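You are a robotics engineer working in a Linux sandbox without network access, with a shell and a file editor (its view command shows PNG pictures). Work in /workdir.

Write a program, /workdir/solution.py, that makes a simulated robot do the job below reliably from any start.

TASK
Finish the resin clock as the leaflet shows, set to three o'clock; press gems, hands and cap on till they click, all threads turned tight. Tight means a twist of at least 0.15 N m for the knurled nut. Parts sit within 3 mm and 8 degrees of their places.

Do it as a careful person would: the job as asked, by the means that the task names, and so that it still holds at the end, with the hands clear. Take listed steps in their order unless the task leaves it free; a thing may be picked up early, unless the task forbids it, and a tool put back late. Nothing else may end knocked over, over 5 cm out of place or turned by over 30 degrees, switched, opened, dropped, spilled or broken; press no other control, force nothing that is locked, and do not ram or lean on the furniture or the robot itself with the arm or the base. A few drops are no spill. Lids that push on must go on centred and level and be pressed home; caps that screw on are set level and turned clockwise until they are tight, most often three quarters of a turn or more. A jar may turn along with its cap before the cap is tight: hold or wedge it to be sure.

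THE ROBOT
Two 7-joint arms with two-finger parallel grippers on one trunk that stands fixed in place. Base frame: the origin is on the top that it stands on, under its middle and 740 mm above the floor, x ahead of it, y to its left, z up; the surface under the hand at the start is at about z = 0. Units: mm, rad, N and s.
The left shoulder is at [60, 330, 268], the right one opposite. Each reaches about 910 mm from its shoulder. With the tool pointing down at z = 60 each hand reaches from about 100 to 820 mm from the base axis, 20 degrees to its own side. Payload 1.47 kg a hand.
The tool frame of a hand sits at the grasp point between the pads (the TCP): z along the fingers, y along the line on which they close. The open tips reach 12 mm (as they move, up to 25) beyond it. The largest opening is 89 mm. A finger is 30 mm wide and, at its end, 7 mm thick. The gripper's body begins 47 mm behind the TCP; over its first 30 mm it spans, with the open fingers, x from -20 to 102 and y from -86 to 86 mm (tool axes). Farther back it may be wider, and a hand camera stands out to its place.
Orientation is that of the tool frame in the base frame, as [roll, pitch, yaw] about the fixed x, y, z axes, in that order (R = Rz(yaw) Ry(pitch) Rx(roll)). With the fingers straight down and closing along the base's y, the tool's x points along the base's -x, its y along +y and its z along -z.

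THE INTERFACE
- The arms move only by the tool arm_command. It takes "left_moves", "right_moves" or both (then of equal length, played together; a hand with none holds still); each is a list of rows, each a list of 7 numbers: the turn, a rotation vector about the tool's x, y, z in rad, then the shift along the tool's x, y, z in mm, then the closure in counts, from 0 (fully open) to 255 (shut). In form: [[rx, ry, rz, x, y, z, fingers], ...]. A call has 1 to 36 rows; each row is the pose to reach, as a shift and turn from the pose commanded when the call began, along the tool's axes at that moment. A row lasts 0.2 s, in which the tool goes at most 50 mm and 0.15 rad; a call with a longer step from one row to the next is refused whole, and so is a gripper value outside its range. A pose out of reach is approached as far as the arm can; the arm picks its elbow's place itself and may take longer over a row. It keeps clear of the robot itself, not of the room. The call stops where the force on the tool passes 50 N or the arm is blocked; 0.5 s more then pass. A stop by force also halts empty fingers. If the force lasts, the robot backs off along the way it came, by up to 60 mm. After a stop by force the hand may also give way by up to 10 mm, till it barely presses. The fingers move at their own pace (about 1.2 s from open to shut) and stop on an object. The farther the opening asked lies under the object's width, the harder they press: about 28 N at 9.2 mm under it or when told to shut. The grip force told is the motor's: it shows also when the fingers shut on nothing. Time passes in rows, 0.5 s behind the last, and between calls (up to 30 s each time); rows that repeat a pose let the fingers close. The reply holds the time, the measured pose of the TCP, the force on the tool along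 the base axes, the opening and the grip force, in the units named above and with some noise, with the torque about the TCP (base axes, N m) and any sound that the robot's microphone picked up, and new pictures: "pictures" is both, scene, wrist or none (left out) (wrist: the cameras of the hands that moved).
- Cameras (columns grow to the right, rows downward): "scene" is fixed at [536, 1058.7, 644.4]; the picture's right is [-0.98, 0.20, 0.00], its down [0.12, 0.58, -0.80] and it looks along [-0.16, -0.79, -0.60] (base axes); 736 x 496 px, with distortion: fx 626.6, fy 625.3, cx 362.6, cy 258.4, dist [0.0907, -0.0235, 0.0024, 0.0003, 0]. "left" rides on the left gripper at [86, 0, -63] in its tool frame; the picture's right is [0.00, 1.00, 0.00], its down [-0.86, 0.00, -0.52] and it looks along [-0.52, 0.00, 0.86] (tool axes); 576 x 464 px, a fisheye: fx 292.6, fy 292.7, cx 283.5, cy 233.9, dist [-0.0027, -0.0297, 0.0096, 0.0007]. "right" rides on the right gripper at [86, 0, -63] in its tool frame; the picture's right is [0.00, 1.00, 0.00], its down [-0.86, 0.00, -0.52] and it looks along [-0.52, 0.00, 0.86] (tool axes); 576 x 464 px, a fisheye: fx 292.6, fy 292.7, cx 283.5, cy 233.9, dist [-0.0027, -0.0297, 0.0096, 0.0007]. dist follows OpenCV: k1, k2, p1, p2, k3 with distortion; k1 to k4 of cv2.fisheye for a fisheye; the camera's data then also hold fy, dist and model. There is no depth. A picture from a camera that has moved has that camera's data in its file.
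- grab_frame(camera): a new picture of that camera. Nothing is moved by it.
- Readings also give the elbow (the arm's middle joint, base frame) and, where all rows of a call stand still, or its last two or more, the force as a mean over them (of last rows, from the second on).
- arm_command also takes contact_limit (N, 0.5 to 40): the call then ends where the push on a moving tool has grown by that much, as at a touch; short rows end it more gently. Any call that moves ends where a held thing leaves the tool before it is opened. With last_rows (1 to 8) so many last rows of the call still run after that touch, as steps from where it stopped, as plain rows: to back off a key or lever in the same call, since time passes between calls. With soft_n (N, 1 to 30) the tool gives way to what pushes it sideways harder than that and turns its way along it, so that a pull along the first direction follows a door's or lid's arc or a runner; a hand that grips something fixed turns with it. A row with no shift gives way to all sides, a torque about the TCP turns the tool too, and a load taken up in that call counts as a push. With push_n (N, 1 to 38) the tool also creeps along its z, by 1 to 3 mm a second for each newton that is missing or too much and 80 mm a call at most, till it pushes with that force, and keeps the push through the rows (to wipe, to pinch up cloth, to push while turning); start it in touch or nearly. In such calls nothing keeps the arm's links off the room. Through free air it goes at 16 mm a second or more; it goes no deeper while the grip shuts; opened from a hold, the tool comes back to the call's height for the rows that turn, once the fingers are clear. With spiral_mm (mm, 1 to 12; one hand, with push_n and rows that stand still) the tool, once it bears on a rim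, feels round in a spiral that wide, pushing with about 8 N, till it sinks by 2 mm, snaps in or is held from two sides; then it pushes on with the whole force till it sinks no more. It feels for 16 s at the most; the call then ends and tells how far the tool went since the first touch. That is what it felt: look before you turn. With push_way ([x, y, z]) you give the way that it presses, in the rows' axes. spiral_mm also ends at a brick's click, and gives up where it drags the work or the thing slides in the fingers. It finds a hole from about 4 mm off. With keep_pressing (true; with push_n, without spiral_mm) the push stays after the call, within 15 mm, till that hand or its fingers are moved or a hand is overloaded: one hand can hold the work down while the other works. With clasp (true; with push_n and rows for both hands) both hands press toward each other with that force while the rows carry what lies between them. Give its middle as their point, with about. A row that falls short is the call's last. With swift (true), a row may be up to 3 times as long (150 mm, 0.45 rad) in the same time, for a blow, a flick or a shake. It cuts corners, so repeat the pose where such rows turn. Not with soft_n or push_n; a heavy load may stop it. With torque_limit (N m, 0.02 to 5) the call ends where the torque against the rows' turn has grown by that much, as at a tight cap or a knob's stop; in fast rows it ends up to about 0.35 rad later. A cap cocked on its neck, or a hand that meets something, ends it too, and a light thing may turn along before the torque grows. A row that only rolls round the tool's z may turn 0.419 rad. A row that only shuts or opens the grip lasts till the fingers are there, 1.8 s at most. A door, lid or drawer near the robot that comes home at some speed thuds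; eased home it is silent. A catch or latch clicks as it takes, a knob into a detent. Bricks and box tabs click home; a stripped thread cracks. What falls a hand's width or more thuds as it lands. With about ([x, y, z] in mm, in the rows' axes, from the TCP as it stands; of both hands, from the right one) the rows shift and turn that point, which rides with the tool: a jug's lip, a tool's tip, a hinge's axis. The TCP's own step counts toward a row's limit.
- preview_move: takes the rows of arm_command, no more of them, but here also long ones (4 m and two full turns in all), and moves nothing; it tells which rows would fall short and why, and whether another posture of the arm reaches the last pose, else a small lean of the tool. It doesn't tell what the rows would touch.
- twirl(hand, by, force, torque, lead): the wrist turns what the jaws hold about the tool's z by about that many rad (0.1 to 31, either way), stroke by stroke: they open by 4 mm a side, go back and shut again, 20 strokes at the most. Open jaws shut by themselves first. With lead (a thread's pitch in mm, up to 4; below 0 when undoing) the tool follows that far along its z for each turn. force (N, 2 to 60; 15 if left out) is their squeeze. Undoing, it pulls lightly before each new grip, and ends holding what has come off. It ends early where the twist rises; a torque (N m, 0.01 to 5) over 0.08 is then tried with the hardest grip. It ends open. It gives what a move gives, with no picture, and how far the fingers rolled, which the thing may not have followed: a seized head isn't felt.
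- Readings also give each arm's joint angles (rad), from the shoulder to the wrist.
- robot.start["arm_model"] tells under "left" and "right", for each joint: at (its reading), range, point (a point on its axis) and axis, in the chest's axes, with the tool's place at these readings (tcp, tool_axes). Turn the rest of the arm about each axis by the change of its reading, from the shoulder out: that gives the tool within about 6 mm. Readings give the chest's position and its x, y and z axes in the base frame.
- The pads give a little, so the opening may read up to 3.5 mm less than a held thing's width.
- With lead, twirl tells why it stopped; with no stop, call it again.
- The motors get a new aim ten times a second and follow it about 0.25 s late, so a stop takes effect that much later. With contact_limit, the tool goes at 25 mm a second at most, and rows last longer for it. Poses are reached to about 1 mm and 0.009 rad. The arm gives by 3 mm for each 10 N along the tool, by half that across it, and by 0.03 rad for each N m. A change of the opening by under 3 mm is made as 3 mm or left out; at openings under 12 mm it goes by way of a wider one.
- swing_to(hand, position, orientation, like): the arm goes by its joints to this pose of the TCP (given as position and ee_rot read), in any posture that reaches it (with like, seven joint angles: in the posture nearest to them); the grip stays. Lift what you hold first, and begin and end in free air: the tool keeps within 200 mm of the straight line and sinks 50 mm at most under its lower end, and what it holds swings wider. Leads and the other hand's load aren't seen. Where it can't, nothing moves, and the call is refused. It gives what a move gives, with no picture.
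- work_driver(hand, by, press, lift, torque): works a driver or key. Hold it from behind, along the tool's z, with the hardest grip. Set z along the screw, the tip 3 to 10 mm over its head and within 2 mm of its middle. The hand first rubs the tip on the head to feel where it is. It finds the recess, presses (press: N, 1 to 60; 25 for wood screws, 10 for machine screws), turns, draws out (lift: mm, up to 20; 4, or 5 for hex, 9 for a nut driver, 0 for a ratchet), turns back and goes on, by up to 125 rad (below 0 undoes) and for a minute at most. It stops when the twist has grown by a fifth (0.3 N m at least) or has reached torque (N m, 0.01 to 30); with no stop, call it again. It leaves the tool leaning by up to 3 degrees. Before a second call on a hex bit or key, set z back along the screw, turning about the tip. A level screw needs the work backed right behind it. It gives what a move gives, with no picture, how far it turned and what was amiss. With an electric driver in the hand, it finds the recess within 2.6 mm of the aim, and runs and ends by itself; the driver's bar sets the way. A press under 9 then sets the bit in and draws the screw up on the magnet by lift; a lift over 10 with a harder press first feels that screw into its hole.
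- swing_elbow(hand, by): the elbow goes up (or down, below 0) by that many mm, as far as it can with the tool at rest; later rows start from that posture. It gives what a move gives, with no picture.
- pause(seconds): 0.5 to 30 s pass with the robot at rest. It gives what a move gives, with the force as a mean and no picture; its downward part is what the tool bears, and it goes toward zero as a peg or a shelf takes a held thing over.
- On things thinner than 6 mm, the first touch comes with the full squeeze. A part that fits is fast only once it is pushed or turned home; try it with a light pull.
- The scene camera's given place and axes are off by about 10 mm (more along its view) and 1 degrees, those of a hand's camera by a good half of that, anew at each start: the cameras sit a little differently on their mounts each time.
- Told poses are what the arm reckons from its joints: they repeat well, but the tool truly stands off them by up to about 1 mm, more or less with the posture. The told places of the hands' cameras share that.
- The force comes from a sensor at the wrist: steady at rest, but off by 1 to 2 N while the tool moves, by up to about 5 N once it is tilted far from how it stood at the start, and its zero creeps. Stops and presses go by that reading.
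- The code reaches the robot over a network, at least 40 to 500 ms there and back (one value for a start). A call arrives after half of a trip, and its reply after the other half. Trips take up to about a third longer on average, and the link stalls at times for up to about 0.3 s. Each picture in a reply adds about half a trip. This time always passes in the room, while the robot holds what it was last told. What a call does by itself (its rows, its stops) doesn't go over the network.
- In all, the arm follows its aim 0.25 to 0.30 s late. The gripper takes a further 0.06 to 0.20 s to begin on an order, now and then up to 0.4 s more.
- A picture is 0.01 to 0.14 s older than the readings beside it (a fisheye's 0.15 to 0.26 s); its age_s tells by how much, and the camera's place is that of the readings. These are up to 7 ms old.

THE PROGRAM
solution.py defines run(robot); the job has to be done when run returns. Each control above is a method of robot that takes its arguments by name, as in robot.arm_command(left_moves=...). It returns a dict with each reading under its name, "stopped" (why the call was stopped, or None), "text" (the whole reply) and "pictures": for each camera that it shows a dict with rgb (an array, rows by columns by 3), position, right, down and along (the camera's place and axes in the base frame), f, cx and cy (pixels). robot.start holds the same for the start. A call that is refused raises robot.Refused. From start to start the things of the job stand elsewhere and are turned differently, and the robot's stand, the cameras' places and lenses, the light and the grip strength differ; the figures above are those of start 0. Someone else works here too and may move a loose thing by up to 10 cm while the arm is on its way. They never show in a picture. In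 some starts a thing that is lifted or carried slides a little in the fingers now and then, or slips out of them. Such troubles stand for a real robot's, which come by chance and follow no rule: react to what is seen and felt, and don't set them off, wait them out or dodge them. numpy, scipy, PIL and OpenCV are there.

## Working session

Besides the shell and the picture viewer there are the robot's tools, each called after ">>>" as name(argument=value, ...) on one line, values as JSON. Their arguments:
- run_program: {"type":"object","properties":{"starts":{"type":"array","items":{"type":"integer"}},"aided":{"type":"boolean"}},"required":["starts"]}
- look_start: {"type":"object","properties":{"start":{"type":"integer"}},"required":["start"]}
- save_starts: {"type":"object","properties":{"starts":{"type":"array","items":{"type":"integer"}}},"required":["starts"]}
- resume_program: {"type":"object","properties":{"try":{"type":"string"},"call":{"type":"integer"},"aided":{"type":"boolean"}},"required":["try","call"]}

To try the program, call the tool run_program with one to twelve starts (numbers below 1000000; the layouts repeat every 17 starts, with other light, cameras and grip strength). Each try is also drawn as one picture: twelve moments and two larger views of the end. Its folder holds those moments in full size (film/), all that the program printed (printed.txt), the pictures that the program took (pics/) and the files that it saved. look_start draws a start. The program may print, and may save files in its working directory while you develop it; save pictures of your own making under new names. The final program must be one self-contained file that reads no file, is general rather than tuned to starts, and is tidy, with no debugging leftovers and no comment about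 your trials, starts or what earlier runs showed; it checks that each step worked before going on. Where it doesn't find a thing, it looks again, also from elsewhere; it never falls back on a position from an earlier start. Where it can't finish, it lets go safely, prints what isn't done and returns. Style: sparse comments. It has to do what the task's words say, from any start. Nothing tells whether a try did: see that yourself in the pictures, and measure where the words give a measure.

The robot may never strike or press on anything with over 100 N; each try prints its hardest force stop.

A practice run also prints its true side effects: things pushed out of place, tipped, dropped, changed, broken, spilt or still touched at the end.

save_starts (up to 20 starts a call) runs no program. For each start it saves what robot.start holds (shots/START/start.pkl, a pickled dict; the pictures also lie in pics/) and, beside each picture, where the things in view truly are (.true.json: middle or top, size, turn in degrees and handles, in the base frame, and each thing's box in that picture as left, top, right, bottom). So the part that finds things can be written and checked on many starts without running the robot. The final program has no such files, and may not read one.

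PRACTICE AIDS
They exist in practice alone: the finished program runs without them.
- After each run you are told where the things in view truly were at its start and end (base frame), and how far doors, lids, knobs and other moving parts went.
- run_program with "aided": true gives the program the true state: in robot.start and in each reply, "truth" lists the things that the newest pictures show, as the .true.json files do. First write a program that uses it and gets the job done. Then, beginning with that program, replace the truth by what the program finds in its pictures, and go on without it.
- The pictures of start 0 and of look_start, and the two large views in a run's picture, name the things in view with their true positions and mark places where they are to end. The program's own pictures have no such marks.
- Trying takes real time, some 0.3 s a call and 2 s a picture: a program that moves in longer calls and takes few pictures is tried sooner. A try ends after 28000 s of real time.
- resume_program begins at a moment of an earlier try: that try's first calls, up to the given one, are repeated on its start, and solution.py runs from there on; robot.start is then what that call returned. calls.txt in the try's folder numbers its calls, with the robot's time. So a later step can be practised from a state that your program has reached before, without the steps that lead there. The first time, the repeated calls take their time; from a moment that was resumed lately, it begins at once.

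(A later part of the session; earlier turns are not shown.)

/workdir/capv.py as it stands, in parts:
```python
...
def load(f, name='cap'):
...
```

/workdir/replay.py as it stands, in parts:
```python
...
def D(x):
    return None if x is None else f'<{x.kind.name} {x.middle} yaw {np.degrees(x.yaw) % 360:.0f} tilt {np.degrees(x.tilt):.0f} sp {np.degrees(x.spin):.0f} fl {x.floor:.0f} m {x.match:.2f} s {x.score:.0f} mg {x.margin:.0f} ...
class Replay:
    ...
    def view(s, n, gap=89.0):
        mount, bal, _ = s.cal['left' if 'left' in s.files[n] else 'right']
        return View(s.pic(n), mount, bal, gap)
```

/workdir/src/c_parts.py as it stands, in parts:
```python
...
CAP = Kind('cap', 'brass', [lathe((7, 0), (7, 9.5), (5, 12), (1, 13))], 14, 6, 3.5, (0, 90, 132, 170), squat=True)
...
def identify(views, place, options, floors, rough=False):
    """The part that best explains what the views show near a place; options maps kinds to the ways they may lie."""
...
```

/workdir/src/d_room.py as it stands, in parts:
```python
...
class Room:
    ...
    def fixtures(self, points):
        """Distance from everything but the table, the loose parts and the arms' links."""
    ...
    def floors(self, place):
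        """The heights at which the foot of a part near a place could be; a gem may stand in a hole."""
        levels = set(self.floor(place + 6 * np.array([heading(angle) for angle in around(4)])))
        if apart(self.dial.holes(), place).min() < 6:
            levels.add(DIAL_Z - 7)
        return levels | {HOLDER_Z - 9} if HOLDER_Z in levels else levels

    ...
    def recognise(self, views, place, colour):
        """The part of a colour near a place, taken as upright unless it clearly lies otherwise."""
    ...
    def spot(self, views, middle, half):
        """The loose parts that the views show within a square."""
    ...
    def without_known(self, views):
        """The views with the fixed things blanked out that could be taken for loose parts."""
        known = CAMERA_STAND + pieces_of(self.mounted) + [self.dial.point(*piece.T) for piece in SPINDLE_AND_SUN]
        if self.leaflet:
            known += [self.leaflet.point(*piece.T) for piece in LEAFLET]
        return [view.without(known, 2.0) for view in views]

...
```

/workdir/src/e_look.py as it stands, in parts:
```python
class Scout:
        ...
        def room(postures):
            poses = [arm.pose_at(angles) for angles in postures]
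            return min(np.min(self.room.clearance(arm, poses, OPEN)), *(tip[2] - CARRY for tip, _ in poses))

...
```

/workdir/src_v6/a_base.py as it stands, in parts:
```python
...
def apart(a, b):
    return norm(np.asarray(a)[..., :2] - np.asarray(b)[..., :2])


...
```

```bash
cd /workdir; cat src/e_look.py src/f_hand.py
```

```text
class Scout:
    """Moves the hands through free air and keeps track of where things are."""

    def __init__(self, rig):
        self.rig, self.room, self.arms = rig, None, []
        self.parked, self.dials, self.bumps = set(), {}, 0

    def go(self, arm, tip, R, skip=None):
        """Travels to a pose and tells whether the hand got there."""
        for _ in range(2):
            path = self.room.path(arm, tip, R, skip)
            if path and arm.follow(path):
                return True
            if not path:
                break
            if self.rig.reply['stopped']:
                self.bumps += 'force on the tool passed' in self.rig.reply['text']
                if self.bumps > 3:
                    raise Trouble('the hands keep meeting things that they should clear')
                break
            arm.raise_elbow()
        return norm(arm.tip - tip) < 4 and np.linalg.norm(arm.R - R) < 0.1

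    def go_best(self, arm, poses, scores):
        """Travels to the best pose that can be reached and returns its index, or None."""
        best = itertools.islice(self.room.ranked(arm, poses, scores), 3)
        return next((i for i in best if self.go(arm, *poses[i])), None)

    def park(self, arm, lanes):
        """Rests an arm where it is least in the way of the points that the other arm needs."""
        def crowding(pose):
            return np.sum(np.maximum(330 - cdist(arm.spheres(pose)[:, :3], lanes).min(1), 0) ** 2) / 5000

        poses, scores, angles = [], [], SIDE[arm.side] * np.radians(np.arange(-60, 141, 10))
        for angle, reach, twist in itertools.product(angles, (280, 400), (-1.5, 0, 1.5)):
            poses.append((at_height(arm.shoulder + reach * heading(angle), 290), tool(angle + np.pi + twist)))
            scores.append(-crowding(poses[-1]) - 2 * abs(angle) - abs(twist))
        scores = np.where(np.minimum(*self.room.clearance(arm, poses, OPEN)) > 35, scores, -np.inf)
        if arm not in self.parked or -crowding(None) < scores.max() - 6:
            self.straighten(arm)
            self.go_best(arm, poses, scores - scores.max())
            arm.raise_elbow(30)
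            self.parked.add(arm)

    def straighten(self, arm):
        """Brings an arm that has wound itself up back to a plain posture, high over the dial."""
        def room(postures):
            poses = [arm.pose_at(angles) for angles in postures]
            return min(np.min(self.room.clearance(arm, poses, OPEN)), *(tip[2] - CARRY for tip, _ in poses))

        if arm.wound():
            out = bearing(self.room.dial.centre - arm.shoulder)
            twist = np.clip(arm.twist(arm.tip, split(arm.R)[0]), -2, 2)
            self.go(arm, at_height(arm.shoulder + 380 * heading(out), 240), tool(out + np.pi + twist))
        if arm.wound():
            arm.lift(200)
            arm.swing(arm.unwinding()[-1:])
            way = max((arm.unwinding(bend) for bend in (0.0, 0.3, -0.3, 0.6)), key=room)
            if arm.wound() and room(way) > 15:
                arm.swing(way)

    def use(self, arm, *places):
        """Readies an arm for work at some places and takes the other one out of its way."""
        places = (*places, self.room.dial.centre)
        lanes = np.vstack([arm.spheres((at_height(place, 60), TOOL_DOWN))[:, :3] for place in places])
        for other in self.rig.arms:
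            if other is not arm:
                self.park(other, lanes)
        self.parked.discard(arm)
        self.straighten(arm)

    def look_at(self, arm, point, distance, unlike=(), slant=0.0):
        poses, scores = self.room.vantages(arm, point, distance, unlike, slant)
        return None if self.go_best(arm, poses, scores) is None else arm.look()

    def look_closely(self, arm, point, unlike=()):
        arm.opening = OPEN
        return self.look_at(arm, point, 55, unlike, slant=-0.2) or self.look_at(arm, point, 110, unlike)

    def find_dial(self):
        dial, views = rough_dial([View(picture) for picture in self.rig.robot.start['pictures'].values()]), []
        for arm in self.rig.arms:
            arm.move(at_height(arm.tip, 320), arm.R)
        for swing in (0.0, 1.5, -1.5):
            if dial is None:
                for arm in sorted(self.rig.arms, key=lambda arm: SIDE[arm.side] * arm.tip[1]):
                    arm.move(np.array([300, 200 * SIDE[arm.side], 320]), tool(np.pi + swing * SIDE[arm.side]))
                    views.append(arm.look())
                dial = rough_dial(views)
        if dial is None:
            raise Trouble('the dial was not found')
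        self.room = Room(self.rig.arms, dial)
        self.rig.arms.sort(key=lambda arm: apart(arm.shoulder, dial.centre))

    def calibrate(self, arm):
        """Finds the mount and the colour cast of the arm's camera and returns the views taken for it."""
        self.use(arm)
        dial, views = self.room.dial, []
        out = bearing(dial.centre - arm.shoulder)
        middle = arm.shoulder + np.clip(apart(dial.centre, arm.shoulder), 300, 560) * heading(out)
        for stops in (((2.3, 0, 280), (2.3, 70, 140), (0.8, -70, 140), (-0.8, 70, 140), (-2.3, -70, 140)),
                      ((-1.5, 50, 190), (0, 0, 110), (1.5, -50, 190))):
            for twist, aside, height in stops:
                self.go(arm, at_height(middle + aside * dial.axes[0], height), tool(out + np.pi + twist * SIDE[arm.side]))
                views.append(arm.look())
            result = calibrate(views, dial)
            if result:
                arm.mount, dial = result
                self.dials[arm] = self.room.dial = dial
                views = [View(view.picture, arm.mount) for view in views]
                sky = plane(dial.point(-35, 60, 0), 15, 3.0, DIAL_Z)
                arm.balance = 210 / np.median(np.vstack([view.sample(sky)[view.shows(sky)] for view in views]), 0)
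                return [View(view.picture, arm.mount, arm.balance) for view in views]
        return []

    def start(self):
        self.find_dial()
        views = [view for arm in self.rig.arms[::-1] for view in self.calibrate(arm)]
        self.arms = [arm for arm in self.rig.arms if arm in self.dials]
        if not self.arms:
            raise Trouble('the holes of the dial were not found')
        self.survey(views=views)

    def survey(self, thorough=False, views=()):
        """Looks over the whole table and lists the loose parts anew."""
        places = [(-340, -140), (-320, 130), (0, -200), (330, -140), (330, 120)]
        places += [(-540, 0), (540, 0), (-200, -330), (200, -330), (0, 0), (0, 150)] * thorough
        points, views = [self.room.dial.point(right, up, 0) for right, up in places], list(views)
        arms = self.arms if thorough else self.arms[:1]
        for arm in arms[::-1]:
            mine = [arm.shoulder + np.clip(apart(p, arm.shoulder), 260, 660) * unit(p - arm.shoulder) for p in points
                    if arm is min(arms, key=lambda a: abs(apart(a.shoulder, p) - 480))]
            for point in sorted(mine, key=lambda p: bearing(p - arm.shoulder)):
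                self.use(arm, *mine)
                views += self.views_of(arm, point, 230)
        self.room.find_furniture(views)
        self.room.parts = self.room.spot(views, self.room.dial.point(0, -60, 0), 660 if thorough else 560)

    def views_of(self, arm, point, distance):
        arm.opening, views = OPEN, []
        for _ in range(2):
            views += filter(None, [self.look_at(arm, point, distance, views)])
        return views

    def note(self, views, place, half):
        """Adds what the views show around a place to the list of parts and returns it."""
        seen = [part for part in self.room.spot(views, place, half) if apart(part.middle, place) < half]
        self.room.parts = [old for old in self.room.parts if not any(
            new.kind.colour == old.kind.colour and new.covers(old.middle) for new in seen)] + seen
        return seen

    def search(self, arm, place):
        """Looks from higher up for what has strayed from a place."""
        self.note(self.views_of(arm, at_height(place, 0), 210), place, 220)

    def measure(self, views, part):
        options = {part.kind: self.room.rests(part.kind, part.middle)}
        floors = set().union(*(self.room.floors(sphere) for sphere in part.spheres()[[0, -1], :3]))
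        return identify(self.room.without_neighbours(views, part), part.middle, options, floors)

    def examine(self, arm, part, first):
        """Adds close views to a first one till it is clear how a part lies; None if it isn't there."""
        views, colour, place, axis, found = [first], part.kind.colour, part.middle, part.R[:, 2], None
        self.room.parts.remove(part)
        while len(views) < 5 and not (found and found.margin > 40):
            view = self.look_closely(arm, place, views)
            if view is None:
                break
            views.append(view)
            if len(views) == 2:
                near = [other for other in self.note(views, place, 60) if other.kind.colour == colour]
                if not near:
                    return None
                part = min(near, key=lambda other: apart(other.middle, place))
                self.room.parts.remove(part)
                place = part.middle
            found = self.measure(views, part)
        found = found or self.measure(views, part)
        if not found.plausible():
            return None
        # The nut's faces look alike, so it is taken to lie the way it was left.
        self.room.parts.append(found.overturned() if found.kind is NUT and found.R[:, 2] @ axis < 0 else found)
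        return self.room.parts[-1]


class Grip:
    """A way to take a part and the change of lean that sets it down as wanted."""

    def __init__(self, part, yaw, lean, across, swing=0.0):
        self.part, self.lean, self.swing = part, lean, swing
        self.R = tool(yaw, lean)
        rested = Part(part.kind, 0, 0, 0, part.tilt - abs(swing), 0)
        before, after = (height - across * np.sin(a) - 15 * abs(np.sin(a)) - 1.2
                         for height, a in ((part.middle[2] - part.floor, lean), (rested.middle[2], lean + swing)))
        self.depth = min(part.kind.depth + 5 * (not part.kind.bladed and part.propped), before / np.cos(lean))
        self.fall = max(self.depth * np.cos(lean + swing) - after, 0)
        self.tip = part.middle + self.R @ [-across, 0, self.depth]
        self.score = 5 * (self.depth - part.kind.depth) - 0.8 * abs(across)
        self.score -= self.fall * (8 if part.kind.height > 15 else 4)
        self.opening = part.kind.width + 10
        spare = before - self.depth * np.cos(lean)
        self.seats = part.tilt == 0 and (lean == 0 or part.kind in GEMS.values() and spare > 3.3)


def plain_grips(part):
    """Grips that keep a part as it lies."""
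    for angle, lean, across in itertools.product(around(24), (0, 0.2, -0.2, 0.4, -0.4), (0, 4, -4, 8, -8)):
        if part.kind is ROSETTE and part.tilt == 0:
            if abs(across) > 4 or abs(wrap(angle, np.pi / 4)) > 0.01:
                continue
            angle += np.pi / 8
        skew = abs(np.sin(angle)) * (part.kind.bladed or np.sin(part.tilt) > 0.01)
        grip = Grip(part, part.yaw + angle, lean, across)
        grip.score -= 40 * abs(lean) + 12 * (lean != 0) + 8 * (part.tilt == 0 and not grip.seats)
        grip.score -= 30 * skew + 12 * (part.kind.bladed and np.cos(angle) > 0)
        if not (part.kind.bladed and skew > 0.75):
            yield grip


def turning_grips(part):
    """Leaning grips with which a part can be set down upright, or at least on its side or its point."""
    if part.tilt < 1.65:
        change = part.tilt - RIGHTS_ITSELF * part.kind.squat
    else:
        change = 1.74 if part.kind.bladed else part.tilt - np.pi / 2
    yaws = part.yaw + around(16 if np.sin(part.tilt) < 0.01 else 1)
    for yaw, way, across in itertools.product(yaws, (1, -1), range(-12, 13)):
        for steep in np.arange(0.3, 1.06, 0.125):
            lean = steep if way > 0 else steep - change
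            if -0.7 < steep - change <= 0.2:
                grip = Grip(part, yaw + (way < 0) * np.pi, lean, across, -way * change)
                grip.score += 0.7 * abs(across)
                yield grip


class Handler(Scout):
    """Takes parts and sets them down."""

    def __init__(self, rig):
        super().__init__(rig)
        self.failures = []

    def choose(self, arm, grips, variety=0):
        """The best of the grips that leaves room for the fingers and can be reached, or None."""
        grips = [grip for grip in grips if grip.depth > -1 and grip.fall < 9]
        if not grips:
            return None
        part, poses = grips[0].part, [(grip.tip, grip.R) for grip in grips]
        _, narrow, wide = np.minimum.accumulate([self.room.clearance(arm, poses, part.kind.width + play, part)[0]
                                                 for play in (0, 6, 12)])
        arm.opening = part.kind.width + 12
        fingers, rest = np.maximum(wide, narrow - 1.5), self.room.access(arm, poses, arm.opening, part)
        scores = np.minimum(fingers, 4) * 5 + np.minimum(rest, 20) + [grip.score for grip in grips]
        for grip in (grip for by, grip in self.failures if by is arm and apart(grip.tip, part.middle) < 25):
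            scores -= [35 * (norm(R[:, 2] - grip.R[:, 2]) < 0.1) * (1 + (R[:, 0] @ grip.R[:, 0] > 0.9)) for _, R in poses]
        scores = np.where((fingers > -3) & (rest > 3), scores + variety * self.rig.chance.random(len(grips)), -np.inf)
        for i in self.room.ranked(arm, poses, scores, part, hovering(poses)):
            grips[i].opening = part.kind.width + (12 if wide[i] > min(2, narrow[i] - 1.5) else 6)
            return grips[i]
        return None

    def touch(self, arm, tip, R, force=4.0):
        """Creeps toward a pose till something is felt; returns the way left."""
        arm.move(tip, R, step=1.5, contact_limit=force)
        return float(norm(arm.tip - tip))

    def take(self, arm, grip):
        """Grips a part and lifts it; tells whether the hand holds it."""
        part, R = grip.part, grip.R
        arm.opening = grip.opening
        if not self.go(arm, grip.tip - HOVER * R[:, 2], R, part):
            self.failures.append((arm, grip))
            return False
        patch = Patch(*self.room.without_neighbours([arm.look()], part), part.middle, part.kind)
        seen = polish(part.shifted(0, 0, 0), [patch], (1.5, 0.7, 0.3))
        if patch.match(seen) < 0.2 or apart(seen.middle, part.middle) > 4:
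            self.failures.append((arm, grip))
            return False
        shift = (seen.middle - part.middle) * 0.6
        tip = grip.tip + shift
        if arm.move(tip - 16 * R[:, 2], R, step=10, contact_limit=8):
            arm.settle(tip - 16 * R[:, 2], R)
            if self.touch(arm, tip, R, 5) < 3:
                arm.settle(tip, R)
                arm.seize(grip, part.middle + shift)
                self.room.parts.remove(part)
                if 6 < arm.gap < part.kind.width + (6 if part.tilt else 2):
                    arm.move(arm.tip + 25 * UP, R, step=8)
                    return arm.holds()
        self.failures.append((arm, grip))
        self.let_go(arm, grip.opening)
        self.search(arm, part.middle)
        return False

    def let_go(self, arm, opening):
        arm.grip(opening)
        arm.load = None
        arm.move(arm.tip - 30 * arm.R[:, 2], arm.R, step=8)

    def free_places(self, arm, kind):
        """Places on the bare table with room around them, and how handy each is."""
        main = self.arms[0]
        points = plane(self.room.dial.centre, 560, 35.0, 10).reshape(-1, 3)
        room = self.room.distance(arm, points) - kind.length
        merit = np.minimum(room, 130) / 6 - sum(np.abs(apart(points, a.shoulder) - 490) for a in {arm, main}) / 12
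        merit -= sum(np.maximum(330 - apart(points, shoulder), 0) for shoulder in SHOULDER.values()) / 8
        merit -= np.maximum(arm.shoulder[0] - points[:, 0], 0) / 7
        merit = np.where((room > 25) & self.room.on_table(points, 110) & (self.room.floor(points) == 0), merit, -np.inf)
        best = np.argsort(-merit)[:60]
        return points[best], merit[best]

    def placings(self, arm, swing, handy):
        """How the load could lie after a change of lean, with poses and scores; if handy, the next grip counts too."""
        load, main = arm.load, self.arms[0]
        grip, kind, tilt = load.grip, load.kind, load.grip.part.tilt - abs(swing)
        parts, poses, scores = [], [], []
        for (place, merit), yaw in itertools.product(zip(*self.free_places(arm, kind)), around(12)):
            R = tool(yaw, grip.lean + swing)
            axes = R @ load.turn
            facing = axes[:, 2] if np.sin(tilt) > 0.01 else axes[:, 0] * np.cos(tilt)
            parts.append(Part(kind, *place[:2], bearing(facing), tilt, 0))
            poses.append((parts[-1].middle + grip.fall * bool(swing) * UP - R @ load.middle, R))
            scores.append(merit - self.rig.chance.random())
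        opening = kind.width + 14
        room = np.minimum(self.room.clearance(arm, poses, opening)[0], self.room.access(arm, poses, opening))
        if handy and (tilt > RIGHTS_ITSELF + 0.01 or kind.bladed):
            flat = kind.bladed and tilt < np.pi / 2
            nexts = [(part.lowered(0.0).middle + 25 * UP, tool(part.yaw + np.pi)) if flat else
                     (part.middle + 25 * UP, tool(part.yaw, 1.05)) for part in parts]
            room = np.minimum(room, self.room.access(main, nexts, kind.width + 12) - 15)
            scores = np.array(scores) - [main.strain(tip, R) + 4 * abs(main.twist(tip, split(R)[0])) for tip, R in nexts]
        return parts, poses, np.where(room > 0, scores + np.minimum(room, 20), -np.inf)

    def set_down(self, arm):
        """Sets the load down in the open, where there's room turned as planned and handy for the next grip."""
        kind, planned = arm.load.kind, arm.load.grip.swing
        for swing, handy in ((planned, True), (planned, False), (0.0, False)):
            self.straighten(arm)
            parts, poses, scores = self.placings(arm, swing, handy)
            entries = [(tip + 20 * UP, R) for tip, R in poses]
            for i in self.room.ranked(arm, poses, scores, None, entries):
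                tip, R = poses[i]
                if self.go(arm, *entries[i]) and arm.holds():
                    arm.settle(tip + 6 * UP, R)
                    arm.move(tip - 4 * UP, R, step=0.7, contact_limit=2.5)
                    self.room.parts.append(self.lay_flat(arm, parts[i]) if kind.bladed and swing else parts[i])
                    self.room.parts[-1].match = 1.0
                    return self.let_go(arm, kind.width + 14)
                if not arm.holds():
                    return self.recover(arm)
                self.straighten(arm)
        raise Trouble(f'no place to set the {kind.name} down')

    def lay_flat(self, arm, part):
        """Lowers the hub of a hand that stands on its point, so that it pivots in the fingers."""
        yaw, lean = split(arm.R)[0], arm.load.grip.lean + arm.load.grip.swing
        arc = [(part.lowered(s * part.tilt), tool(yaw, s * lean)) for s in np.linspace(0.95, 0.05, 19)]
        arm.follow([(low.middle - R @ arm.load.middle, R) for low, R in arc], contact_limit=20)
        return part.lowered(0.0)

    def topple(self, arm, part, variety):
        """Tips a hand that stands on its edge over with the fingertips, top side up if there's room."""
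        ways = [heading(part.yaw + angle) for angle in (0, 0, np.pi, np.pi)]
        poses = [(part.middle + 18 * way + 5 * UP, tool(part.yaw + side * np.pi / 2))
                 for way, side in zip(ways, (1, -1, 1, -1))]
        arm.opening = SHUT
        room = np.minimum(self.room.clearance(arm, poses, SHUT, part)[0], self.room.access(arm, poses, SHUT, part))
        scores = np.minimum(room, 10) - [0, 0, 12, 12] + 4 * variety * self.rig.chance.random(4)
        i = self.go_best(arm, hovering(poses), np.where(room > 0, scores, -np.inf))
        if i is not None:
            tip, R = poses[i]
            if self.touch(arm, tip, R) < 3:
                self.touch(arm, tip - 17 * ways[i], R)
            arm.move(arm.tip + 30 * UP, R)
        return i is not None

    def drag(self, arm, part, variety):
        """Draws a part to where there's more room for a grip, with the fingertips pressed lightly on it."""
        spheres, ways = part.spheres(), np.array([30 * heading(angle) for angle in around(16)])
        track = spheres[:, :3] + np.linspace(0, 1, 5)[:, None, None, None] * ways[:, None]
        room = self.room.distance(arm, track, part) - spheres[:, 3]
        merit = np.minimum(room[-1, :, 0], 25) + 3 * np.minimum(room - np.minimum(room[0], 0), 0).min((0, 2))
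        merit -= 15 * (self.room.floor(track[-1, :, 0]) != part.floor) + 99 * ~self.room.on_table(track[-1, :, 0], 20)
        top = part.middle + min(part.kind.middle, 8) * UP
        poses = [(top, tool(yaw)) for _ in ways for yaw in around(12)]
        ends = [(top + way, tool(yaw)) for way in ways for yaw in around(12)]
        arm.opening = SHUT
        fingers, rest = np.minimum(self.room.clearance(arm, poses, SHUT, part), self.room.clearance(arm, ends, SHUT, part))
        rest = np.minimum(rest, self.room.access(arm, poses, SHUT, part))
        scores = merit.repeat(12) + 3 * np.minimum(fingers, 3) + variety * self.rig.chance.random(len(poses))
        i = self.go_best(arm, hovering(poses), np.where((fingers > -2) & (rest > 3), scores, -np.inf))
        if i is None:
            return False
        R = poses[i][1]
        arm.move(top + 16 * UP, R, step=10, contact_limit=4)
        arm.settle(at_height(top, arm.tip[2]), R)
        self.touch(arm, at_height(top, part.floor + 3), R)
        arm.move(arm.tip + ends[i][0] - top, R, step=2, push_n=4)
        arm.move(arm.tip + 30 * UP, R, step=8)
        self.search(arm, part.middle)
        return True

    def recover(self, arm):
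        """Looks for a part that has left the fingers."""
        arm.load = None
        self.search(arm, arm.tip)
```

```bash
cd /workdir; cat src/g_job.py; cat build.py; cat debug_tail.py
```

```text
class Step:
    """A part's place on the clock: the height of its foot when seated and when it first meets its seat."""

    def __init__(self, kind, seat, entry, hour=None, straddle=None):
        self.kind, self.seat, self.entry, self.hour, self.straddle = kind, seat, entry, hour, straddle
        self.is_gem, self.snaps = kind in GEMS.values(), straddle is not None
        self.name = f'{kind.name} at {hour}' if hour else kind.name

    def part(self, dial):
        place = dial.holes()[self.hour % 12] if self.is_gem else dial.centre
        return Part(self.kind, *place[:2], dial.toward(self.hour or 12), 0.0, self.seat)


HOURS = {'black': (12, 3, 6, 9), 'red': (1, 2), 'orange': (4, 5), 'purple': (10, 11), 'green': (7, 8)}
STEPS = [Step(GEMS[colour], DIAL_Z - 8, DIAL_Z, hour, SHUT) for colour, hours in HOURS.items() for hour in hours] + [
    Step(ROSETTE, DIAL_Z, SPINDLE_TOP), Step(NUT, 44.5, SPINDLE_TOP), Step(HOUR_HAND, 51, SPINDLE_TOP, 3, 10),
    Step(MINUTE_HAND, 61, SPINDLE_TOP, 12, 9), Step(CAP, 70, SPINDLE_TOP, None, SHUT)]


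class Job(Handler):
    def seatings(self, arm, step, middle, turned, lean):
        """Poses that hold a load in its place on the clock, and how good each is."""
        goal = step.part(self.dials[arm])
        held = bearing((tool(0, lean) @ turned)[:, 0])
        yaws = goal.yaw - held + around(1 if step.kind.bladed else 8 if step.kind is ROSETTE else 24)
        poses = [(goal.middle - tool(yaw, lean) @ middle, tool(yaw, lean)) for yaw in yaws]
        room = self.room.clearance(arm, poses, step.kind.width + 12)[1]
        scores = np.minimum(room, 30) - [5 * abs(arm.twist(tip, yaw)) for (tip, _), yaw in zip(poses, yaws)]
        return poses, np.where(room > 3, scores, -np.inf)

    def candidate(self, kind, tried):
        """The likeliest part of a kind; places that were tried before count against it."""
        for thorough, overdue in ((False, 6), (True, 10)):
            if len(tried) == overdue or not any(part.kind is kind for part in self.room.parts):
                self.survey(thorough)
        parts = [part for part in self.room.parts if part.kind is kind]
        if not parts:
            raise Trouble(f'the {kind.name} was not found')
        return max(parts, key=lambda part: part.match - 0.15 * sum(apart(place, part.middle) < 20 for place in tried))

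    def fetch(self, step, part, attempt):
        """One move toward holding a part upright for a step; returns the arm once it does."""
        goal, stuck = step.part(self.room.dial).middle, []
        for arm in self.arms:
            if arm is not self.arms[0] and apart(arm.shoulder, part.middle) > 760:
                continue
            self.use(arm, part.middle, goal)
            view = self.look_closely(arm, part.middle)
            if view is None:
                continue
            place, part = part.middle, self.examine(arm, part, view)
            if part is None:
                return self.search(arm, place)
            if part.kind is not step.kind:
                return None
            stuck.append(arm)
            if part.spin:
                if self.topple(arm, part, attempt):
                    return None
                continue
            turnable = part.tilt and not part.propped and attempt % 5 < 4
            grip = (turnable and self.choose(arm, turning_grips(part), attempt)
                    or self.choose(arm, plain_grips(part), attempt))
            if grip:
                break
        else:
            for arm in stuck[::-1]:
                self.use(arm, part.middle, goal)
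                if self.drag(arm, part, attempt):
                    break
            return self.failures.clear()
        if not self.take(arm, grip):
            return self.recover(arm) if arm.load else None
        return arm if grip.seats else self.set_down(arm)

    def find_hole(self, arm, hour, R):
        """Where a hole is now, since the dial has play on its stand."""
        expected = self.dials[arm].holes()[hour % 12]
        if self.go(arm, at_height(expected + 30 * heading(split(R)[0]), 75), R):
            view = arm.look()
            spots = view.hit(dark_spots(view, expected, 20), DIAL_Z)
            if len(spots) and apart(spots, expected).min() < 8:
                return spots[apart(spots, expected).argmin()]
        return expected

    def insert(self, arm, step, tip, R):
        """Lowers the load into its seat and tells whether it went in."""
        above = tip + (step.entry - step.seat + 4) * UP
        if not (self.go(arm, above + 8 * UP, R) and arm.holds()):
            return False
        arm.settle(above, R, 0.5)
        caught, down = tip[2] + min(5, step.entry - step.seat - 2), (R.T @ -UP).tolist()
        # A hand can't be turned once it has clicked, so it is pressed home only after a look.
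        force = 6 if step.kind.bladed else 10
        for _ in range(3):
            self.touch(arm, at_height(arm.tip, tip[2] - 3), R)
            rim = arm.tip[2]
            for options in ({}, {'spiral_mm': 4}):
                if arm.tip[2] > caught and not self.rig.clicked:
                    arm.stay(3, push_n=force, push_way=down, **options)
            if self.rig.clicked or not caught < arm.tip[2] < rim - 1.5:
                break
        if step.snaps and not step.kind.bladed and arm.tip[2] < caught and not self.rig.clicked:
            arm.stay(5, push_n=14, push_way=down)
        return self.rig.clicked or arm.tip[2] < caught

    def inspect(self, arm, step):
        """The part as it is seen to sit on the clock, or None if it isn't there."""
        goal, views = step.part(self.dials[arm]), []
        turns = np.radians(np.arange(-40, 41)) if len(step.kind.yaws) > 1 else [0]
        for _ in range(3):
            views += filter(None, [self.look_at(arm, goal.middle, 70, views)])
            patches = [Patch(view, goal.middle, step.kind) for view in views]
            if patches:
                centred = max((polish(goal.shifted(0, 0, a), patches, ()) for a in turns), key=lambda part: part.score)
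                part = polish(centred, patches, (1.5, 0.7, 0.3))
                if np.mean([patch.match(part) for patch in patches]) > 0.25 and apart(part.middle, goal.middle) < 6:
                    return part.shifted(0, 0, centred.yaw - part.yaw)
        return None

    def align(self, arm, step, part, error):
        """Turns a part that sits on the spindle back by its error; a hand is led where its blade is widest."""
        if step.kind.bladed:
            reach, half = step.kind.blade[1]
            width, closed, z, angles = 2 * half, 2 * half + 1, step.seat - 9, around(2)
        else:
            reach, width, closed, z, angles = 0, step.kind.width, SHUT, step.seat + 1.5, around(8) + np.pi / 8
        arm.opening, spoke = width + 14, reach * heading(part.yaw)
        poses = [(at_height(part.middle + spoke, SPINDLE_TOP + 15), tool(part.yaw + angle)) for angle in angles]
        scores = np.minimum(self.room.clearance(arm, poses, arm.opening)[1], 20) - [
            5 * abs(arm.twist(tip, split(R)[0])) for tip, R in poses]
        i = self.go_best(arm, poses, scores)
        if i is None:
            return
        tip, R = at_height(poses[i][0], z), poses[i][1]
        arm.settle(*poses[i])
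        if self.touch(arm, tip, R) < 3:
            arm.grip(closed)
            arcs = [turn(-s * error * UP) for s in np.linspace(0.25, 1, 4)]
            poses = [(tip - spoke + arc @ spoke, arc @ R) for arc in arcs]
            if arm.follow(poses, contact_limit=10):
                arm.settle(*poses[-1], 0.5)
        arm.grip(width + 14)
        arm.lift(SPINDLE_TOP + 15, step=8)

    def press(self, arm, step, place):
        """Presses on a part with the fingertips, harder and harder, till it clicks."""
        top, yaw = at_height(place, step.seat + step.kind.height), split(arm.R)[0]
        above = at_height(top, max(top[2] + 12, step.entry + 6))
        poses = [(above, tool(yaw + angle)) for angle in around(8)]
        arm.opening = step.straddle
        scores = np.minimum(self.room.clearance(arm, poses, 10)[1], 20) - 5 * np.abs(wrap(around(8)))
        if self.go_best(arm, poses, scores) is None:
            return
        R = tool(split(arm.R)[0])
        arm.settle(above, R, 0.9 if step.straddle == SHUT else 0.6)
        self.touch(arm, top - 3 * UP, R)
        for force in (14, 22, 30, 38):
            if not self.rig.clicked:
                arm.stay(5, push_n=force)
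        for _ in range(6):
            if not self.rig.clicked and not self.rig.reply['stopped'] and norm(arm.read('wrist_force')) < 45:
                arm.move(arm.tip - UP, arm.R)
        arm.move(at_height(arm.tip, top[2] + 8), R, step=4)
        self.let_go(arm, 30)

    def upside_down(self, arm, step, place):
        """Feels for the top of the nut; upside down, it slides past the start of the thread."""
        top, R = step.seat + NUT.height, tool(split(arm.R)[0])
        arm.opening = 14
        if not self.go(arm, at_height(place, SPINDLE_TOP + 10), R):
            return False
        arm.settle(at_height(place, SPINDLE_TOP + 3), R)
        self.touch(arm, at_height(place, top - 7), R)
        felt = arm.tip[2]
        arm.lift(SPINDLE_TOP + 10, step=8)
        return felt < top - 2

    def take_off(self, arm, place):
        """Takes an upside-down nut off the spindle and sets it down to be turned over."""
        grip = Grip(Part(NUT, *place[:2], 0.0, np.pi, DIAL_Z + ROSETTE.height), split(arm.R)[0], 0.0, 0.0)
        arm.grip(grip.opening)
        self.touch(arm, grip.tip, grip.R)
        arm.seize(grip, grip.part.middle)
        arm.lift(SPINDLE_TOP + 15, step=5)
        return self.set_down(arm)

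    def tighten(self, arm, step, place):
        """Turns the nut down till it is tight, with the fingertips clear of the rosette."""
        arm.opening, turns = NUT.width + 12, 0
        if not self.go(arm, at_height(place, SPINDLE_TOP + 10), tool(split(arm.R)[0])):
            return False
        for _ in range(12):
            arm.opening = NUT.width + 12
            arm.stay()
            arm.settle(at_height(place, max(step.seat + 2.5 - 0.75 * turns, 43.7)), tool(split(arm.R)[0]))
            reply = self.rig.call('twirl', hand=arm.side, by=2 * np.pi, torque=0.25, lead=0.75)
            turns += reply['fingers rolled'] / (2 * np.pi)
            if 'rose to the torque' in reply['text'] and arm.gap > NUT.width:
                break
        else:
            turns = None
        self.let_go(arm, NUT.width + 12)
        return turns is not None

    def mount(self, arm, step):
        """Puts the load in its place and makes it fast; tells whether that worked."""
        load, goal = arm.load, step.part(self.dials[arm])
        self.straighten(arm)
        poses, scores = self.seatings(arm, step, load.middle, load.turn, load.grip.lean)
        index = next(self.room.ranked(arm, poses, scores), None)
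        self.rig.clicked = False
        for _ in range(0 if index is None else 2):
            tip, R = poses[index]
            if step.is_gem:
                tip = tip + (self.find_hole(arm, step.hour, R) - goal.middle) * [1, 1, 0]
            if arm.holds() and self.insert(arm, step, tip, R):
                break
            if not arm.holds():
                if step.is_gem or apart(arm.tip, goal.middle) > 60:
                    return self.recover(arm)
                self.let_go(arm, step.kind.width + 12)
                return self.finish(arm, step, goal.middle)
            arm.lift(tip[2] + step.entry - step.seat + 12, step=5)
        else:
            if index is None and arm is self.arms[0]:
                self.arms.reverse()
            return self.set_down(arm)
        place = arm.tip + arm.R @ load.middle
        self.let_go(arm, max(step.kind.width + 12, arm.gap))
        return self.finish(arm, step, place)

    def finish(self, arm, step, place):
        """Checks a part that has been let go of, turns it and makes it fast as needed."""
        goal = step.part(self.dials[arm])
        for attempt in range(7):
            part = self.inspect(arm, step)
            error = wrap(part.yaw - goal.yaw, np.pi / 4 if step.kind is ROSETTE else 2 * np.pi) if part else 0
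            if step.snaps and self.rig.clicked:
                if abs(error) > np.radians(9):
                    break
                return True
            if part is None or step.is_gem and attempt == 3:
                return self.search(arm, place)
            if abs(error) > np.radians(2.5 + 0.5 * attempt):
                self.align(arm, step, part, error)
            elif step.snaps:
                self.press(arm, step, part.middle if attempt else (place + part.middle) / 2)
            elif step.kind is NUT and attempt == 0 and self.upside_down(arm, step, place):
                return self.take_off(arm, place)
            elif step.kind is ROSETTE or self.tighten(arm, step, place):
                return True
        raise Trouble(f'the {step.name} is on but not fast or not straight')

    def effort(self, arm, step):
        """How awkward the place of a step is for an arm."""
        reach = apart(arm.shoulder, step.part(self.room.dial).middle)
        return 4 * max(235 - reach, 0) + max(reach - 600, 0) + 60 * self.rig.arms.index(arm)

    def work(self, todo):
        self.start()
        while todo:
            step, tried = todo[0], []
            self.arms.sort(key=lambda arm: self.effort(arm, step))
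            self.failures.clear()
            for attempt in range(18):
                part = self.candidate(step.kind, tried)
                tried.append(part.middle)
                arm = self.fetch(step, part, attempt)
                if arm and self.mount(arm, step):
                    break
            else:
                raise Trouble(f'the {step.name} would not go on')
            self.room.mounted.append(todo.pop(0).part(self.room.dial))

    def withdraw(self):
        """Lowers what is still held onto what lies below, lets go and lifts the hands clear."""
        for arm in self.rig.arms:
            with contextlib.suppress(self.rig.robot.Refused):
                if arm.holds():
                    arm.move(at_height(arm.tip, 0), arm.R, step=4, contact_limit=4)
                    self.let_go(arm, arm.gap + 10)
                arm.lift(200)


def run(robot):
    job, todo = Job(Rig(robot)), list(STEPS)
    try:
        job.work(todo)
    except Exception as trouble:
        print(f'Stopped: {trouble}. Not done: {", ".join(step.name for step in todo)}.')
    job.withdraw()
import sys, glob
def source(parts=None):
    return ''.join(open(f).read() for f in sorted(glob.glob('/workdir/src/[a-h]_*.py')) if parts is None or f.split('/')[-1][0] in parts)
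if __name__ == '__main__':
    text = source() + (open('/workdir/debug_tail.py').read() if 'debug' in sys.argv else '')
    compile(text, 'solution', 'exec')
    open('/workdir/solution.py', 'w').write(text)


# ---- development logging ----
import time as _time, pickle as _pickle, functools as _ft, traceback as _tb
np.set_printoptions(suppress=True, precision=1, linewidth=200)
_log = open('log.txt', 'w', buffering=1); _S = {'n': 0, 'depth': 0, 't0': _time.time(), 'cases': [], 'truth': []}
def _say(*a): print('  ' * _S['depth'] + ' '.join(str(x) for x in a), file=_log)
def _d(x):
    if isinstance(x, Part): return f'<{x.kind.name} {x.middle} yaw {np.degrees(x.yaw) % 360:.0f} tilt {np.degrees(x.tilt):.0f}{'+-'[int(x.spin<0)]*bool(x.spin)} fl {x.floor:.0f} m {x.match:.2f} s {x.score:.0f} mg {x.margin:.0f}>'
    if isinstance(x, Grip): return f'<grip {x.part.kind.name} yaw {np.degrees(split(x.R)[0]) % 360:.0f} lean {x.lean:.2f} swing {x.swing:.2f} depth {x.depth:.1f} tip {x.tip} open {x.opening}>'
    if isinstance(x, Arm): return x.side[0]
    if isinstance(x, Step): return x.name
    if isinstance(x, np.ndarray): return str(x) if x.ndim == 1 else ''
    if isinstance(x, (list, tuple)): return ' '.join(_d(y) for y in x)
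    return '' if isinstance(x, View) or hasattr(x, '__next__') else str(x)
def _wrap(cls, name):
    f = getattr(cls, name, None)
    if f is None: return
    @_ft.wraps(f)
    def g(self, *a, **k):
        _say(f'> {name} #{_S["n"]}', _d(a)); _S['depth'] += 1
        try: r = f(self, *a, **k)
        finally: _S['depth'] -= 1
        if name == 'press': r = self.rig.clicked
        _say(f'< {name}', _d(r), f'[{_time.time() - _S["t0"]:.0f}s]')
        if name == 'survey':
            for p in self.room.parts: _say('   ', _d(p))
        if name in ('examine', 'inspect') and r is not None:
            t = [t for t in _S['truth'] if apart(t['centre'], r.middle) < (45 if r.kind.bladed else 15)]
            _say('   truth', [(x['name'], x['centre'], x['yaw'], x['tilt']) for x in t])
        if name in ('recover', 'set_down', 'search', 'align', 'topple', 'lay_flat', 'take_off', 'drag') or name in ('press', 'take', 'mount', 'insert', 'inspect') and not r or name == 'survey' and _S['n'] > 160:
            _S.setdefault('events', []).append(name + ('' if r is None else '+' if r else '-'))
        return r
    setattr(cls, name, g)
for _n in 'survey calibrate search examine choose take set_down recover fetch find_hole insert press tighten mount inspect align finish topple lay_flat upside_down take_off drag'.split(): _wrap(Job, _n)
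_call = Rig.call
def _logged(self, name, **a):
    if _S['n'] > 2200 or _time.time() - _S['t0'] > 5000: raise RuntimeError('watchdog')
    r = _call(self, name, **a); _S['n'] += 1
    if r.get('truth'): _S['truth'] = r['truth']
    for arm in self.arms:
        h = arm.side
        if h + '_moves' in a or a.get('hand') == h:
            o = {k: v for k, v in a.items() if k not in ('left_moves', 'right_moves', 'hand', 'push_way') and v != 'none'}
            extra = [l[:150] for l in r['text'].split('\n') if l.startswith(('heard', 'stopped')) or 'reach' in l or 'went since' in l or 'twist' in l or 'rolled' in l]
            extra = [l for l in extra if 'changed by as much' not in l] + ['TOUCH'] * any('changed by as much' in l for l in extra)
            _say(f". #{_S['n']} {r['t']:.0f}", h[0], name if name != 'arm_command' else '', o or '', arm.tip, 'F', arm.read('wrist_force'), 'g', arm.gap, *(['q', arm.read('joint angles')] if np.abs(arm.read('joint angles')[[2,4]]).max()>.7 else []), *(lambda e: [f'e{e:.0f}'] * int(e > 60))(norm(arm.read('elbow') - arm.elbow(arm.tip, arm.R))), *extra * (name != 'swing_elbow'))
    return r
Rig.call = _logged
_run = run
def run(robot):
    try: _run(robot)
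    except Exception: print(_tb.format_exc()[-900:])
    print('events', ' '.join(_S.get('events', [])), f'calls {_S["n"]} {_time.time() - _S["t0"]:.0f}s')

_path, _reaches, _insert = Room.path, Arm.reaches, Job.insert
def _p(self, *a, **k):
    r = _path(self, *a, **k)
    if r is None: _say('! no path', a[1])
    return r
def _r(self, poses):
    r = _reaches(self, poses)
    if not r: _say('! no reach', poses[-1][0], _S.get('why', ''))
    return r
Room.path, Arm.reaches = _p, _r
_touch = Job.touch
def _t(self, arm, tip, R, *a):
    if arm.load and _S['truth'] and arm.load is not _S.get('load'):
        _S['load'] = arm.load; arm.look(); m = arm.tip + arm.R @ arm.load.middle
        _say('! held', [(x['name'], arm.R.T @ (x['centre'] - m), x['yaw'], x['tilt']) for x in _S['truth'] if x['centre'][2] > m[2] - 9 and apart(x['centre'], m) < (45 if arm.load.kind.bladed else 12)])
    return _touch(self, arm, tip, R, *a)
Job.touch = _t
_swing = Arm.swing
def _u(self, q):
    _swing(self, q); _S.setdefault('events', []).append('swing' + '+-'[int(self.wound())]); _say('! swing', q[-1], self.wound())
Arm.swing = _u
_straighten = Job.straighten
def _st(self, arm):
    _straighten(self, arm)
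    if arm.wound(): _S.setdefault('events', []).append('wound'); _say('! still wound')
Job.straighten = _st
_init = Rig.__init__
def _i(self, robot):
    _init(self, robot)
    class R:
        def __getattr__(s, n): return getattr(robot, n)
        def preview_move(s, **k):
            r = robot.preview_move(**k); _S['why'] = r['text'].split('(row')[-1][:110]; return r
    self.robot = R()
Rig.__init__ = _i
```

```bash
cd /workdir; cat replay.py; cat mp.py; cat t24.py | head -30; grep -n "examine\|search" runs/060_start610/log.txt | grep -n "cap" | head -20
```

```text
import glob, json, numpy as np, cv2, build, pickle, os
ns = {}; exec(build.source(), ns); globals().update(ns)
np.set_printoptions(suppress=True, precision=1, linewidth=200)
def D(x):
    return None if x is None else f'<{x.kind.name} {x.middle} yaw {np.degrees(x.yaw) % 360:.0f} tilt {np.degrees(x.tilt):.0f} sp {np.degrees(x.spin):.0f} fl {x.floor:.0f} m {x.match:.2f} s {x.score:.0f} mg {x.margin:.0f}>'
class Replay:
    def __init__(s, run, start):
        s.dir = glob.glob(f'/workdir/runs/{run:03d}_start{start}')[0]
        s.files = {int(f.split('/')[-1].split('_')[0]): f for f in glob.glob(s.dir + '/pics/*.png') if '000_' not in f.split('/')[-1][:4]}
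        ns_ = sorted(s.files); cache = s.dir + '/replay.pkl'
        if not os.path.exists(cache):
            dial = rough_dial([View(s.pic(n)) for n in ns_[:10]]); cal = {}
            for side in SIDE:
                mine = [n for n in ns_[:16] if side in s.files[n]][:5]
                mount, d = calibrate([View(s.pic(n)) for n in mine], dial)
                vs = [View(s.pic(n), mount) for n in mine]; sky = plane(d.point(-35, 60, 0), 15, 3.0, DIAL_Z)
                cal[side] = (mount, 210 / np.median(np.vstack([v.sample(sky)[v.shows(sky)] for v in vs]), 0), (*d.centre[:2], d.yaw))
            s.cal = cal; main = 'left' if 'left' in s.files[ns_[12]] else 'right'
            room = Room([], Frame(*cal[main][2])); room.find_furniture([s.view(n) for n in ns_[:20]])
            pickle.dump((cal, main, [(*f.centre[:2], f.yaw) for f in (room.holder, room.leaflet)]), open(cache, 'wb'))
        s.cal, s.main, fr = pickle.load(open(cache, 'rb'))
        s.room = Room([], Frame(*s.cal[s.main][2])); s.room.holder, s.room.leaflet = (Frame(*f) for f in fr)
    def pic(s, n):
        f = s.files[n]; j = json.load(open(f[:-4] + '.json')); j['rgb'] = cv2.imread(f)[..., ::-1].copy(); return j
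    def view(s, n, gap=89.0):
        mount, bal, _ = s.cal['left' if 'left' in s.files[n] else 'right']
        return View(s.pic(n), mount, bal, gap)
import cv2, numpy as np, glob, json, sys
d=glob.glob(f'runs/{int(sys.argv[1]):03d}_start{sys.argv[2]}')[0]+'/pics/'
t=[]
for n in sys.argv[3:]:
    f=glob.glob(d+f'{int(n):03d}_*.png')[0]; im=cv2.imread(f)[60:360,108:468]; j=json.load(open(f[:-4]+'.json'))
    cv2.putText(im,n+' '+str([round(x) for x in j['position']]),(5,20),0,.55,(0,255,255),2); t.append(im)
while len(t)%4: t.append(t[0]*0)
cv2.imwrite('v/mp.png',np.vstack([np.hstack(t[r:r+4]) for r in range(0,len(t),4)]))
from replay import *
import time
r = Replay(59, 1003); place = np.array([578, 128, 9.])
for names in ((241, 248), (460, 467), (631, 638), (649, 655), (724, 729), (143, 148), (641, 646)):
    vs = [r.view(n) for n in names]; t = time.time()
    print(names, [D(p) for p in r.room.spot(vs[:2], place, 60) if p.kind.colour == 'black'], f'{time.time() - t:.1f}s')
r = Replay(59, 1009); place = np.array([503, -228, 9.])
for names in ((832, 836), (839, 845), (853, 858), (867, 872)):
    vs = [r.view(n) for n in names]
    print(names, [D(p) for p in r.room.spot(vs[:2], place, 60) if p.kind.colour == 'pink'], D(identify(r.room.without_known(vs), place, {ROSETTE: ROSETTE.rests + ROSETTE.props}, r.room.floors(place))))
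149:2451:  > examine #1085 l <cap [143.5  55.8   6. ] yaw 0 tilt 0 fl 0 m 0.49 s 104 mg 102> 
150:2456:  < examine <cap [143.7  55.8   6. ] yaw 0 tilt 0 fl 0 m 0.72 s 264 mg 43> [4271s]
153:2488:  > examine #1107 l <cap [485.3 205.9   6. ] yaw 0 tilt 0 fl 0 m 0.63 s 121 mg 220> 
157:2504:  > examine #1117 l <cap [485.3 206.3   6. ] yaw 0 tilt 0 fl 0 m 0.62 s 120 mg 253> 
161:2520:  > examine #1127 l <cap [485.6 206.    6. ] yaw 0 tilt 0 fl 0 m 0.63 s 130 mg 262> 
165:2536:  > examine #1137 l <cap [485.3 206.4   6. ] yaw 0 tilt 0 fl 0 m 0.59 s 111 mg 242> 
169:2552:  > examine #1147 l <cap [485.3 206.4   6. ] yaw 0 tilt 0 fl 0 m 0.60 s 116 mg 251> 
173:2568:  > examine #1157 l <cap [485.6 206.    6. ] yaw 0 tilt 0 fl 0 m 0.61 s 118 mg 245> 
177:2637:  > examine #1200 l <cap [486.6 206.5   6. ] yaw 0 tilt 0 fl 0 m 0.56 s 100 mg 395> 
181:2654:  > examine #1211 l <cap [486.2 206.8   6. ] yaw 0 tilt 0 fl 0 m 0.62 s 121 mg 252> 
185:2670:  > examine #1221 l <cap [485.4 206.1   6. ] yaw 0 tilt 0 fl 0 m 0.62 s 126 mg 252> 
189:2686:  > examine #1231 l <cap [485.4 206.4   6. ] yaw 0 tilt 0 fl 0 m 0.62 s 118 mg 258> 
```

```bash
cd /workdir; sed -n 2484,2524p runs/060_start610/log.txt | cut -c1-200; ls runs/060_start610/pics | tail -3
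```

```text
=== ROUND cap 1
> fetch #1105 cap <cap [485.3 205.9   6. ] yaw 0 tilt 0 fl 0 m 0.63 s 121 mg 220> 0
  . #1106 3157 l   [500.7 200.6  58.1] F [ 0.6  0.9 -0.2] g 88.1
  . #1107 3158 l  {'pictures': 'wrist'} [500.3 200.5  58.3] F [ 0.5  0.9 -0.2] g 88.1
  > examine #1107 l <cap [485.3 205.9   6. ] yaw 0 tilt 0 fl 0 m 0.63 s 121 mg 220> 
    . #1108 3161 l   [496.6 217.  109.8] F [ 0.6  1.2 -0.5] g 88.1
    . #1109 3162 l   [497.4 217.4  58.8] F [ 0.7  1.  -0.3] g 88.1
    . #1110 3162 l  {'pictures': 'wrist'} [497.  217.4  59. ] F [ 0.6  1.  -0.3] g 88.1
  < examine None [4346s]
  > search #1110 l [485.3 205.9   6. ]
    . #1111 3174 l   [484.3 206.1 209.6] F [ 0.7  1.  -0.3] g 88.1
    . #1112 3175 l  {'pictures': 'wrist'} [484.6 206.1 209.6] F [ 0.6  1.  -0.3] g 88.1
    . #1113 3178 l   [517.1 173.4 203. ] F [ 0.6  1.2 -0.4] g 88.1
    . #1114 3180 l   [529.6 161.8 200.8] F [ 0.6  0.8 -0.5] g 88.1
    . #1115 3181 l  {'pictures': 'wrist'} [529.5 161.9 200.7] F [ 0.6  0.9 -0.5] g 88.1
  < search None [4375s]
< fetch None [4375s]
> fetch #1115 cap <cap [485.3 206.3   6. ] yaw 0 tilt 0 fl 0 m 0.62 s 120 mg 253> 1
  . #1116 3198 l   [500.7 199.7  57.8] F [ 0.4  1.1 -0.4] g 88.1
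  . #1117 3199 l  {'pictures': 'wrist'} [500.7 200.1  58.1] F [ 0.4  1.  -0.3] g 88.1
  > examine #1117 l <cap [485.3 206.3   6. ] yaw 0 tilt 0 fl 0 m 0.62 s 120 mg 253> 
    . #1118 3202 l   [496.6 218.3 110.2] F [ 0.7  0.9 -0.4] g 88.1
    . #1119 3203 l   [497.2 217.1  58.6] F [ 1.3  1.1 -0.3] g 88.1
    . #1120 3204 l  {'pictures': 'wrist'} [496.8 217.3  58.6] F [ 0.7  0.9 -0.4] g 88.1
  < examine None [4394s]
  > search #1120 l [485.3 206.3   6. ]
    . #1121 3208 l   [485.7 205.7 210.3] F [0.9 1.  0. ] g 88.1
    . #1122 3208 l  {'pictures': 'wrist'} [485.9 205.7 210.1] F [1.  0.8 0. ] g 88.1
    . #1123 3212 l   [518.1 173.1 203.1] F [0.7 0.7 0.1] g 88.1
    . #1124 3213 l   [529.1 163.4 200.7] F [ 0.7  1.  -0.4] g 88.1
    . #1125 3214 l  {'pictures': 'wrist'} [528.9 163.4 200.8] F [ 0.7  1.  -0.4] g 88.1
  < search None [4410s]
< fetch None [4410s]
> fetch #1125 cap <cap [485.6 206.    6. ] yaw 0 tilt 0 fl 0 m 0.63 s 130 mg 262> 2
  . #1126 3223 l   [500.9 199.9  57.9] F [ 0.3  0.8 -0.4] g 88.1
  . #1127 3224 l  {'pictures': 'wrist'} [501.1 199.9  57.9] F [ 0.2  0.9 -0.3] g 88.1
  > examine #1127 l <cap [485.6 206.    6. ] yaw 0 tilt 0 fl 0 m 0.63 s 130 mg 262> 
    . #1128 3227 l   [497.3 217.9 110.6] F [ 0.6  1.1 -0.6] g 88.1
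    . #1129 3228 l   [497.2 216.5  58.5] F [0.7 0.6 0. ] g 88.1
    . #1130 3229 l  {'pictures': 'wrist'} [496.6 216.7  58.4] F [ 0.6  1.1 -0.5] g 88.1
  < examine None [4432s]
972_left.png
977_left.json
977_left.png
```

```bash
cd /workdir; ls runs/060_start610/pics | grep png | sort -n | awk -F_ '$1>=1100 && $1<=1130' | tr '\n' ' '; ls runs/060_start610/pics | grep png | sort -n | tail -3; grep -n "^11[01][0-9]" runs/060_start610/calls.txt | head -5
```

```text
1101_left.png 1105_left.png 1108_left.png 1114_left.png 1126_left.png 1130_left.png 2224_right.png
2234_left.png
2237_left.png
1100:1100 1407.7 s arm_command
1101:1101 1410.0 s arm_command
1102:1102 1412.8 s arm_command
1103:1103 1414.2 s arm_command
1104:1104 1415.6 s arm_command
```

```bash
cd /workdir; cat > t26.py <<'E'
from replay import *
r = Replay(60, 610); place = np.array([485.3, 206, 6.])
ns = [n for n in sorted(r.files) if n > 1900 and apart(json.load(open(r.files[n][:-4]+'.json'))['position'], place) < 130 and json.load(open(r.files[n][:-4]+'.json'))['position'][2] < 200]
print(ns)
E
python3 t26.py
```

```text
[1960, 2005, 2009, 2019, 2023, 2033, 2037, 2047, 2051, 2062, 2066, 2076, 2080, 2134, 2138, 2149, 2153, 2163, 2167, 2177, 2181]
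```

```bash
cd /workdir; python3 mp.py 60 610 2005 2009 2019 2023; cat > t26.py <<'E'
from replay import *
r = Replay(60, 610); place = np.array([485.3, 206, 6.])
for names in ((2005, 2009), (2019, 2023)):
    vs = [r.view(n) for n in names]
    print(names, [D(p) for p in r.room.spot(vs, place, 60)])
    print('   ', D(identify(r.room.without_known(vs), place, {CAP: CAP.rests}, r.room.floors(place))))
    print('   ', D(r.room.recognise(r.room.without_known(vs), place, 'brass')), r.room.fixtures(place[None] + [0, 0, 3]), r.room.floors(place))
E
python3 t26.py
```

```text
(2005, 2009) ['<orange gem [543.1 187.4  12.5] yaw 0 tilt 0 sp 0 fl 0 m 0.93 s 469 mg inf>']
    <cap [486.8 204.8   7. ] yaw 143 tilt 90 sp 0 fl 0 m 0.41 s 41 mg 43>
    <cap [485.6 205.2   6. ] yaw 0 tilt 0 sp 0 fl 0 m 0.41 s 15 mg 213> [6.3] {np.float64(0.0)}
(2019, 2023) ['<orange gem [543.1 187.4  12.5] yaw 0 tilt 0 sp 0 fl 0 m 0.93 s 483 mg inf>']
    <cap [486.1 205.2   7. ] yaw 141 tilt 90 sp 0 fl 0 m 0.41 s 39 mg 40>
    <cap [485.  205.6   6. ] yaw 0 tilt 0 sp 0 fl 0 m 0.41 s 15 mg 221> [6.3] {np.float64(0.0)}
```

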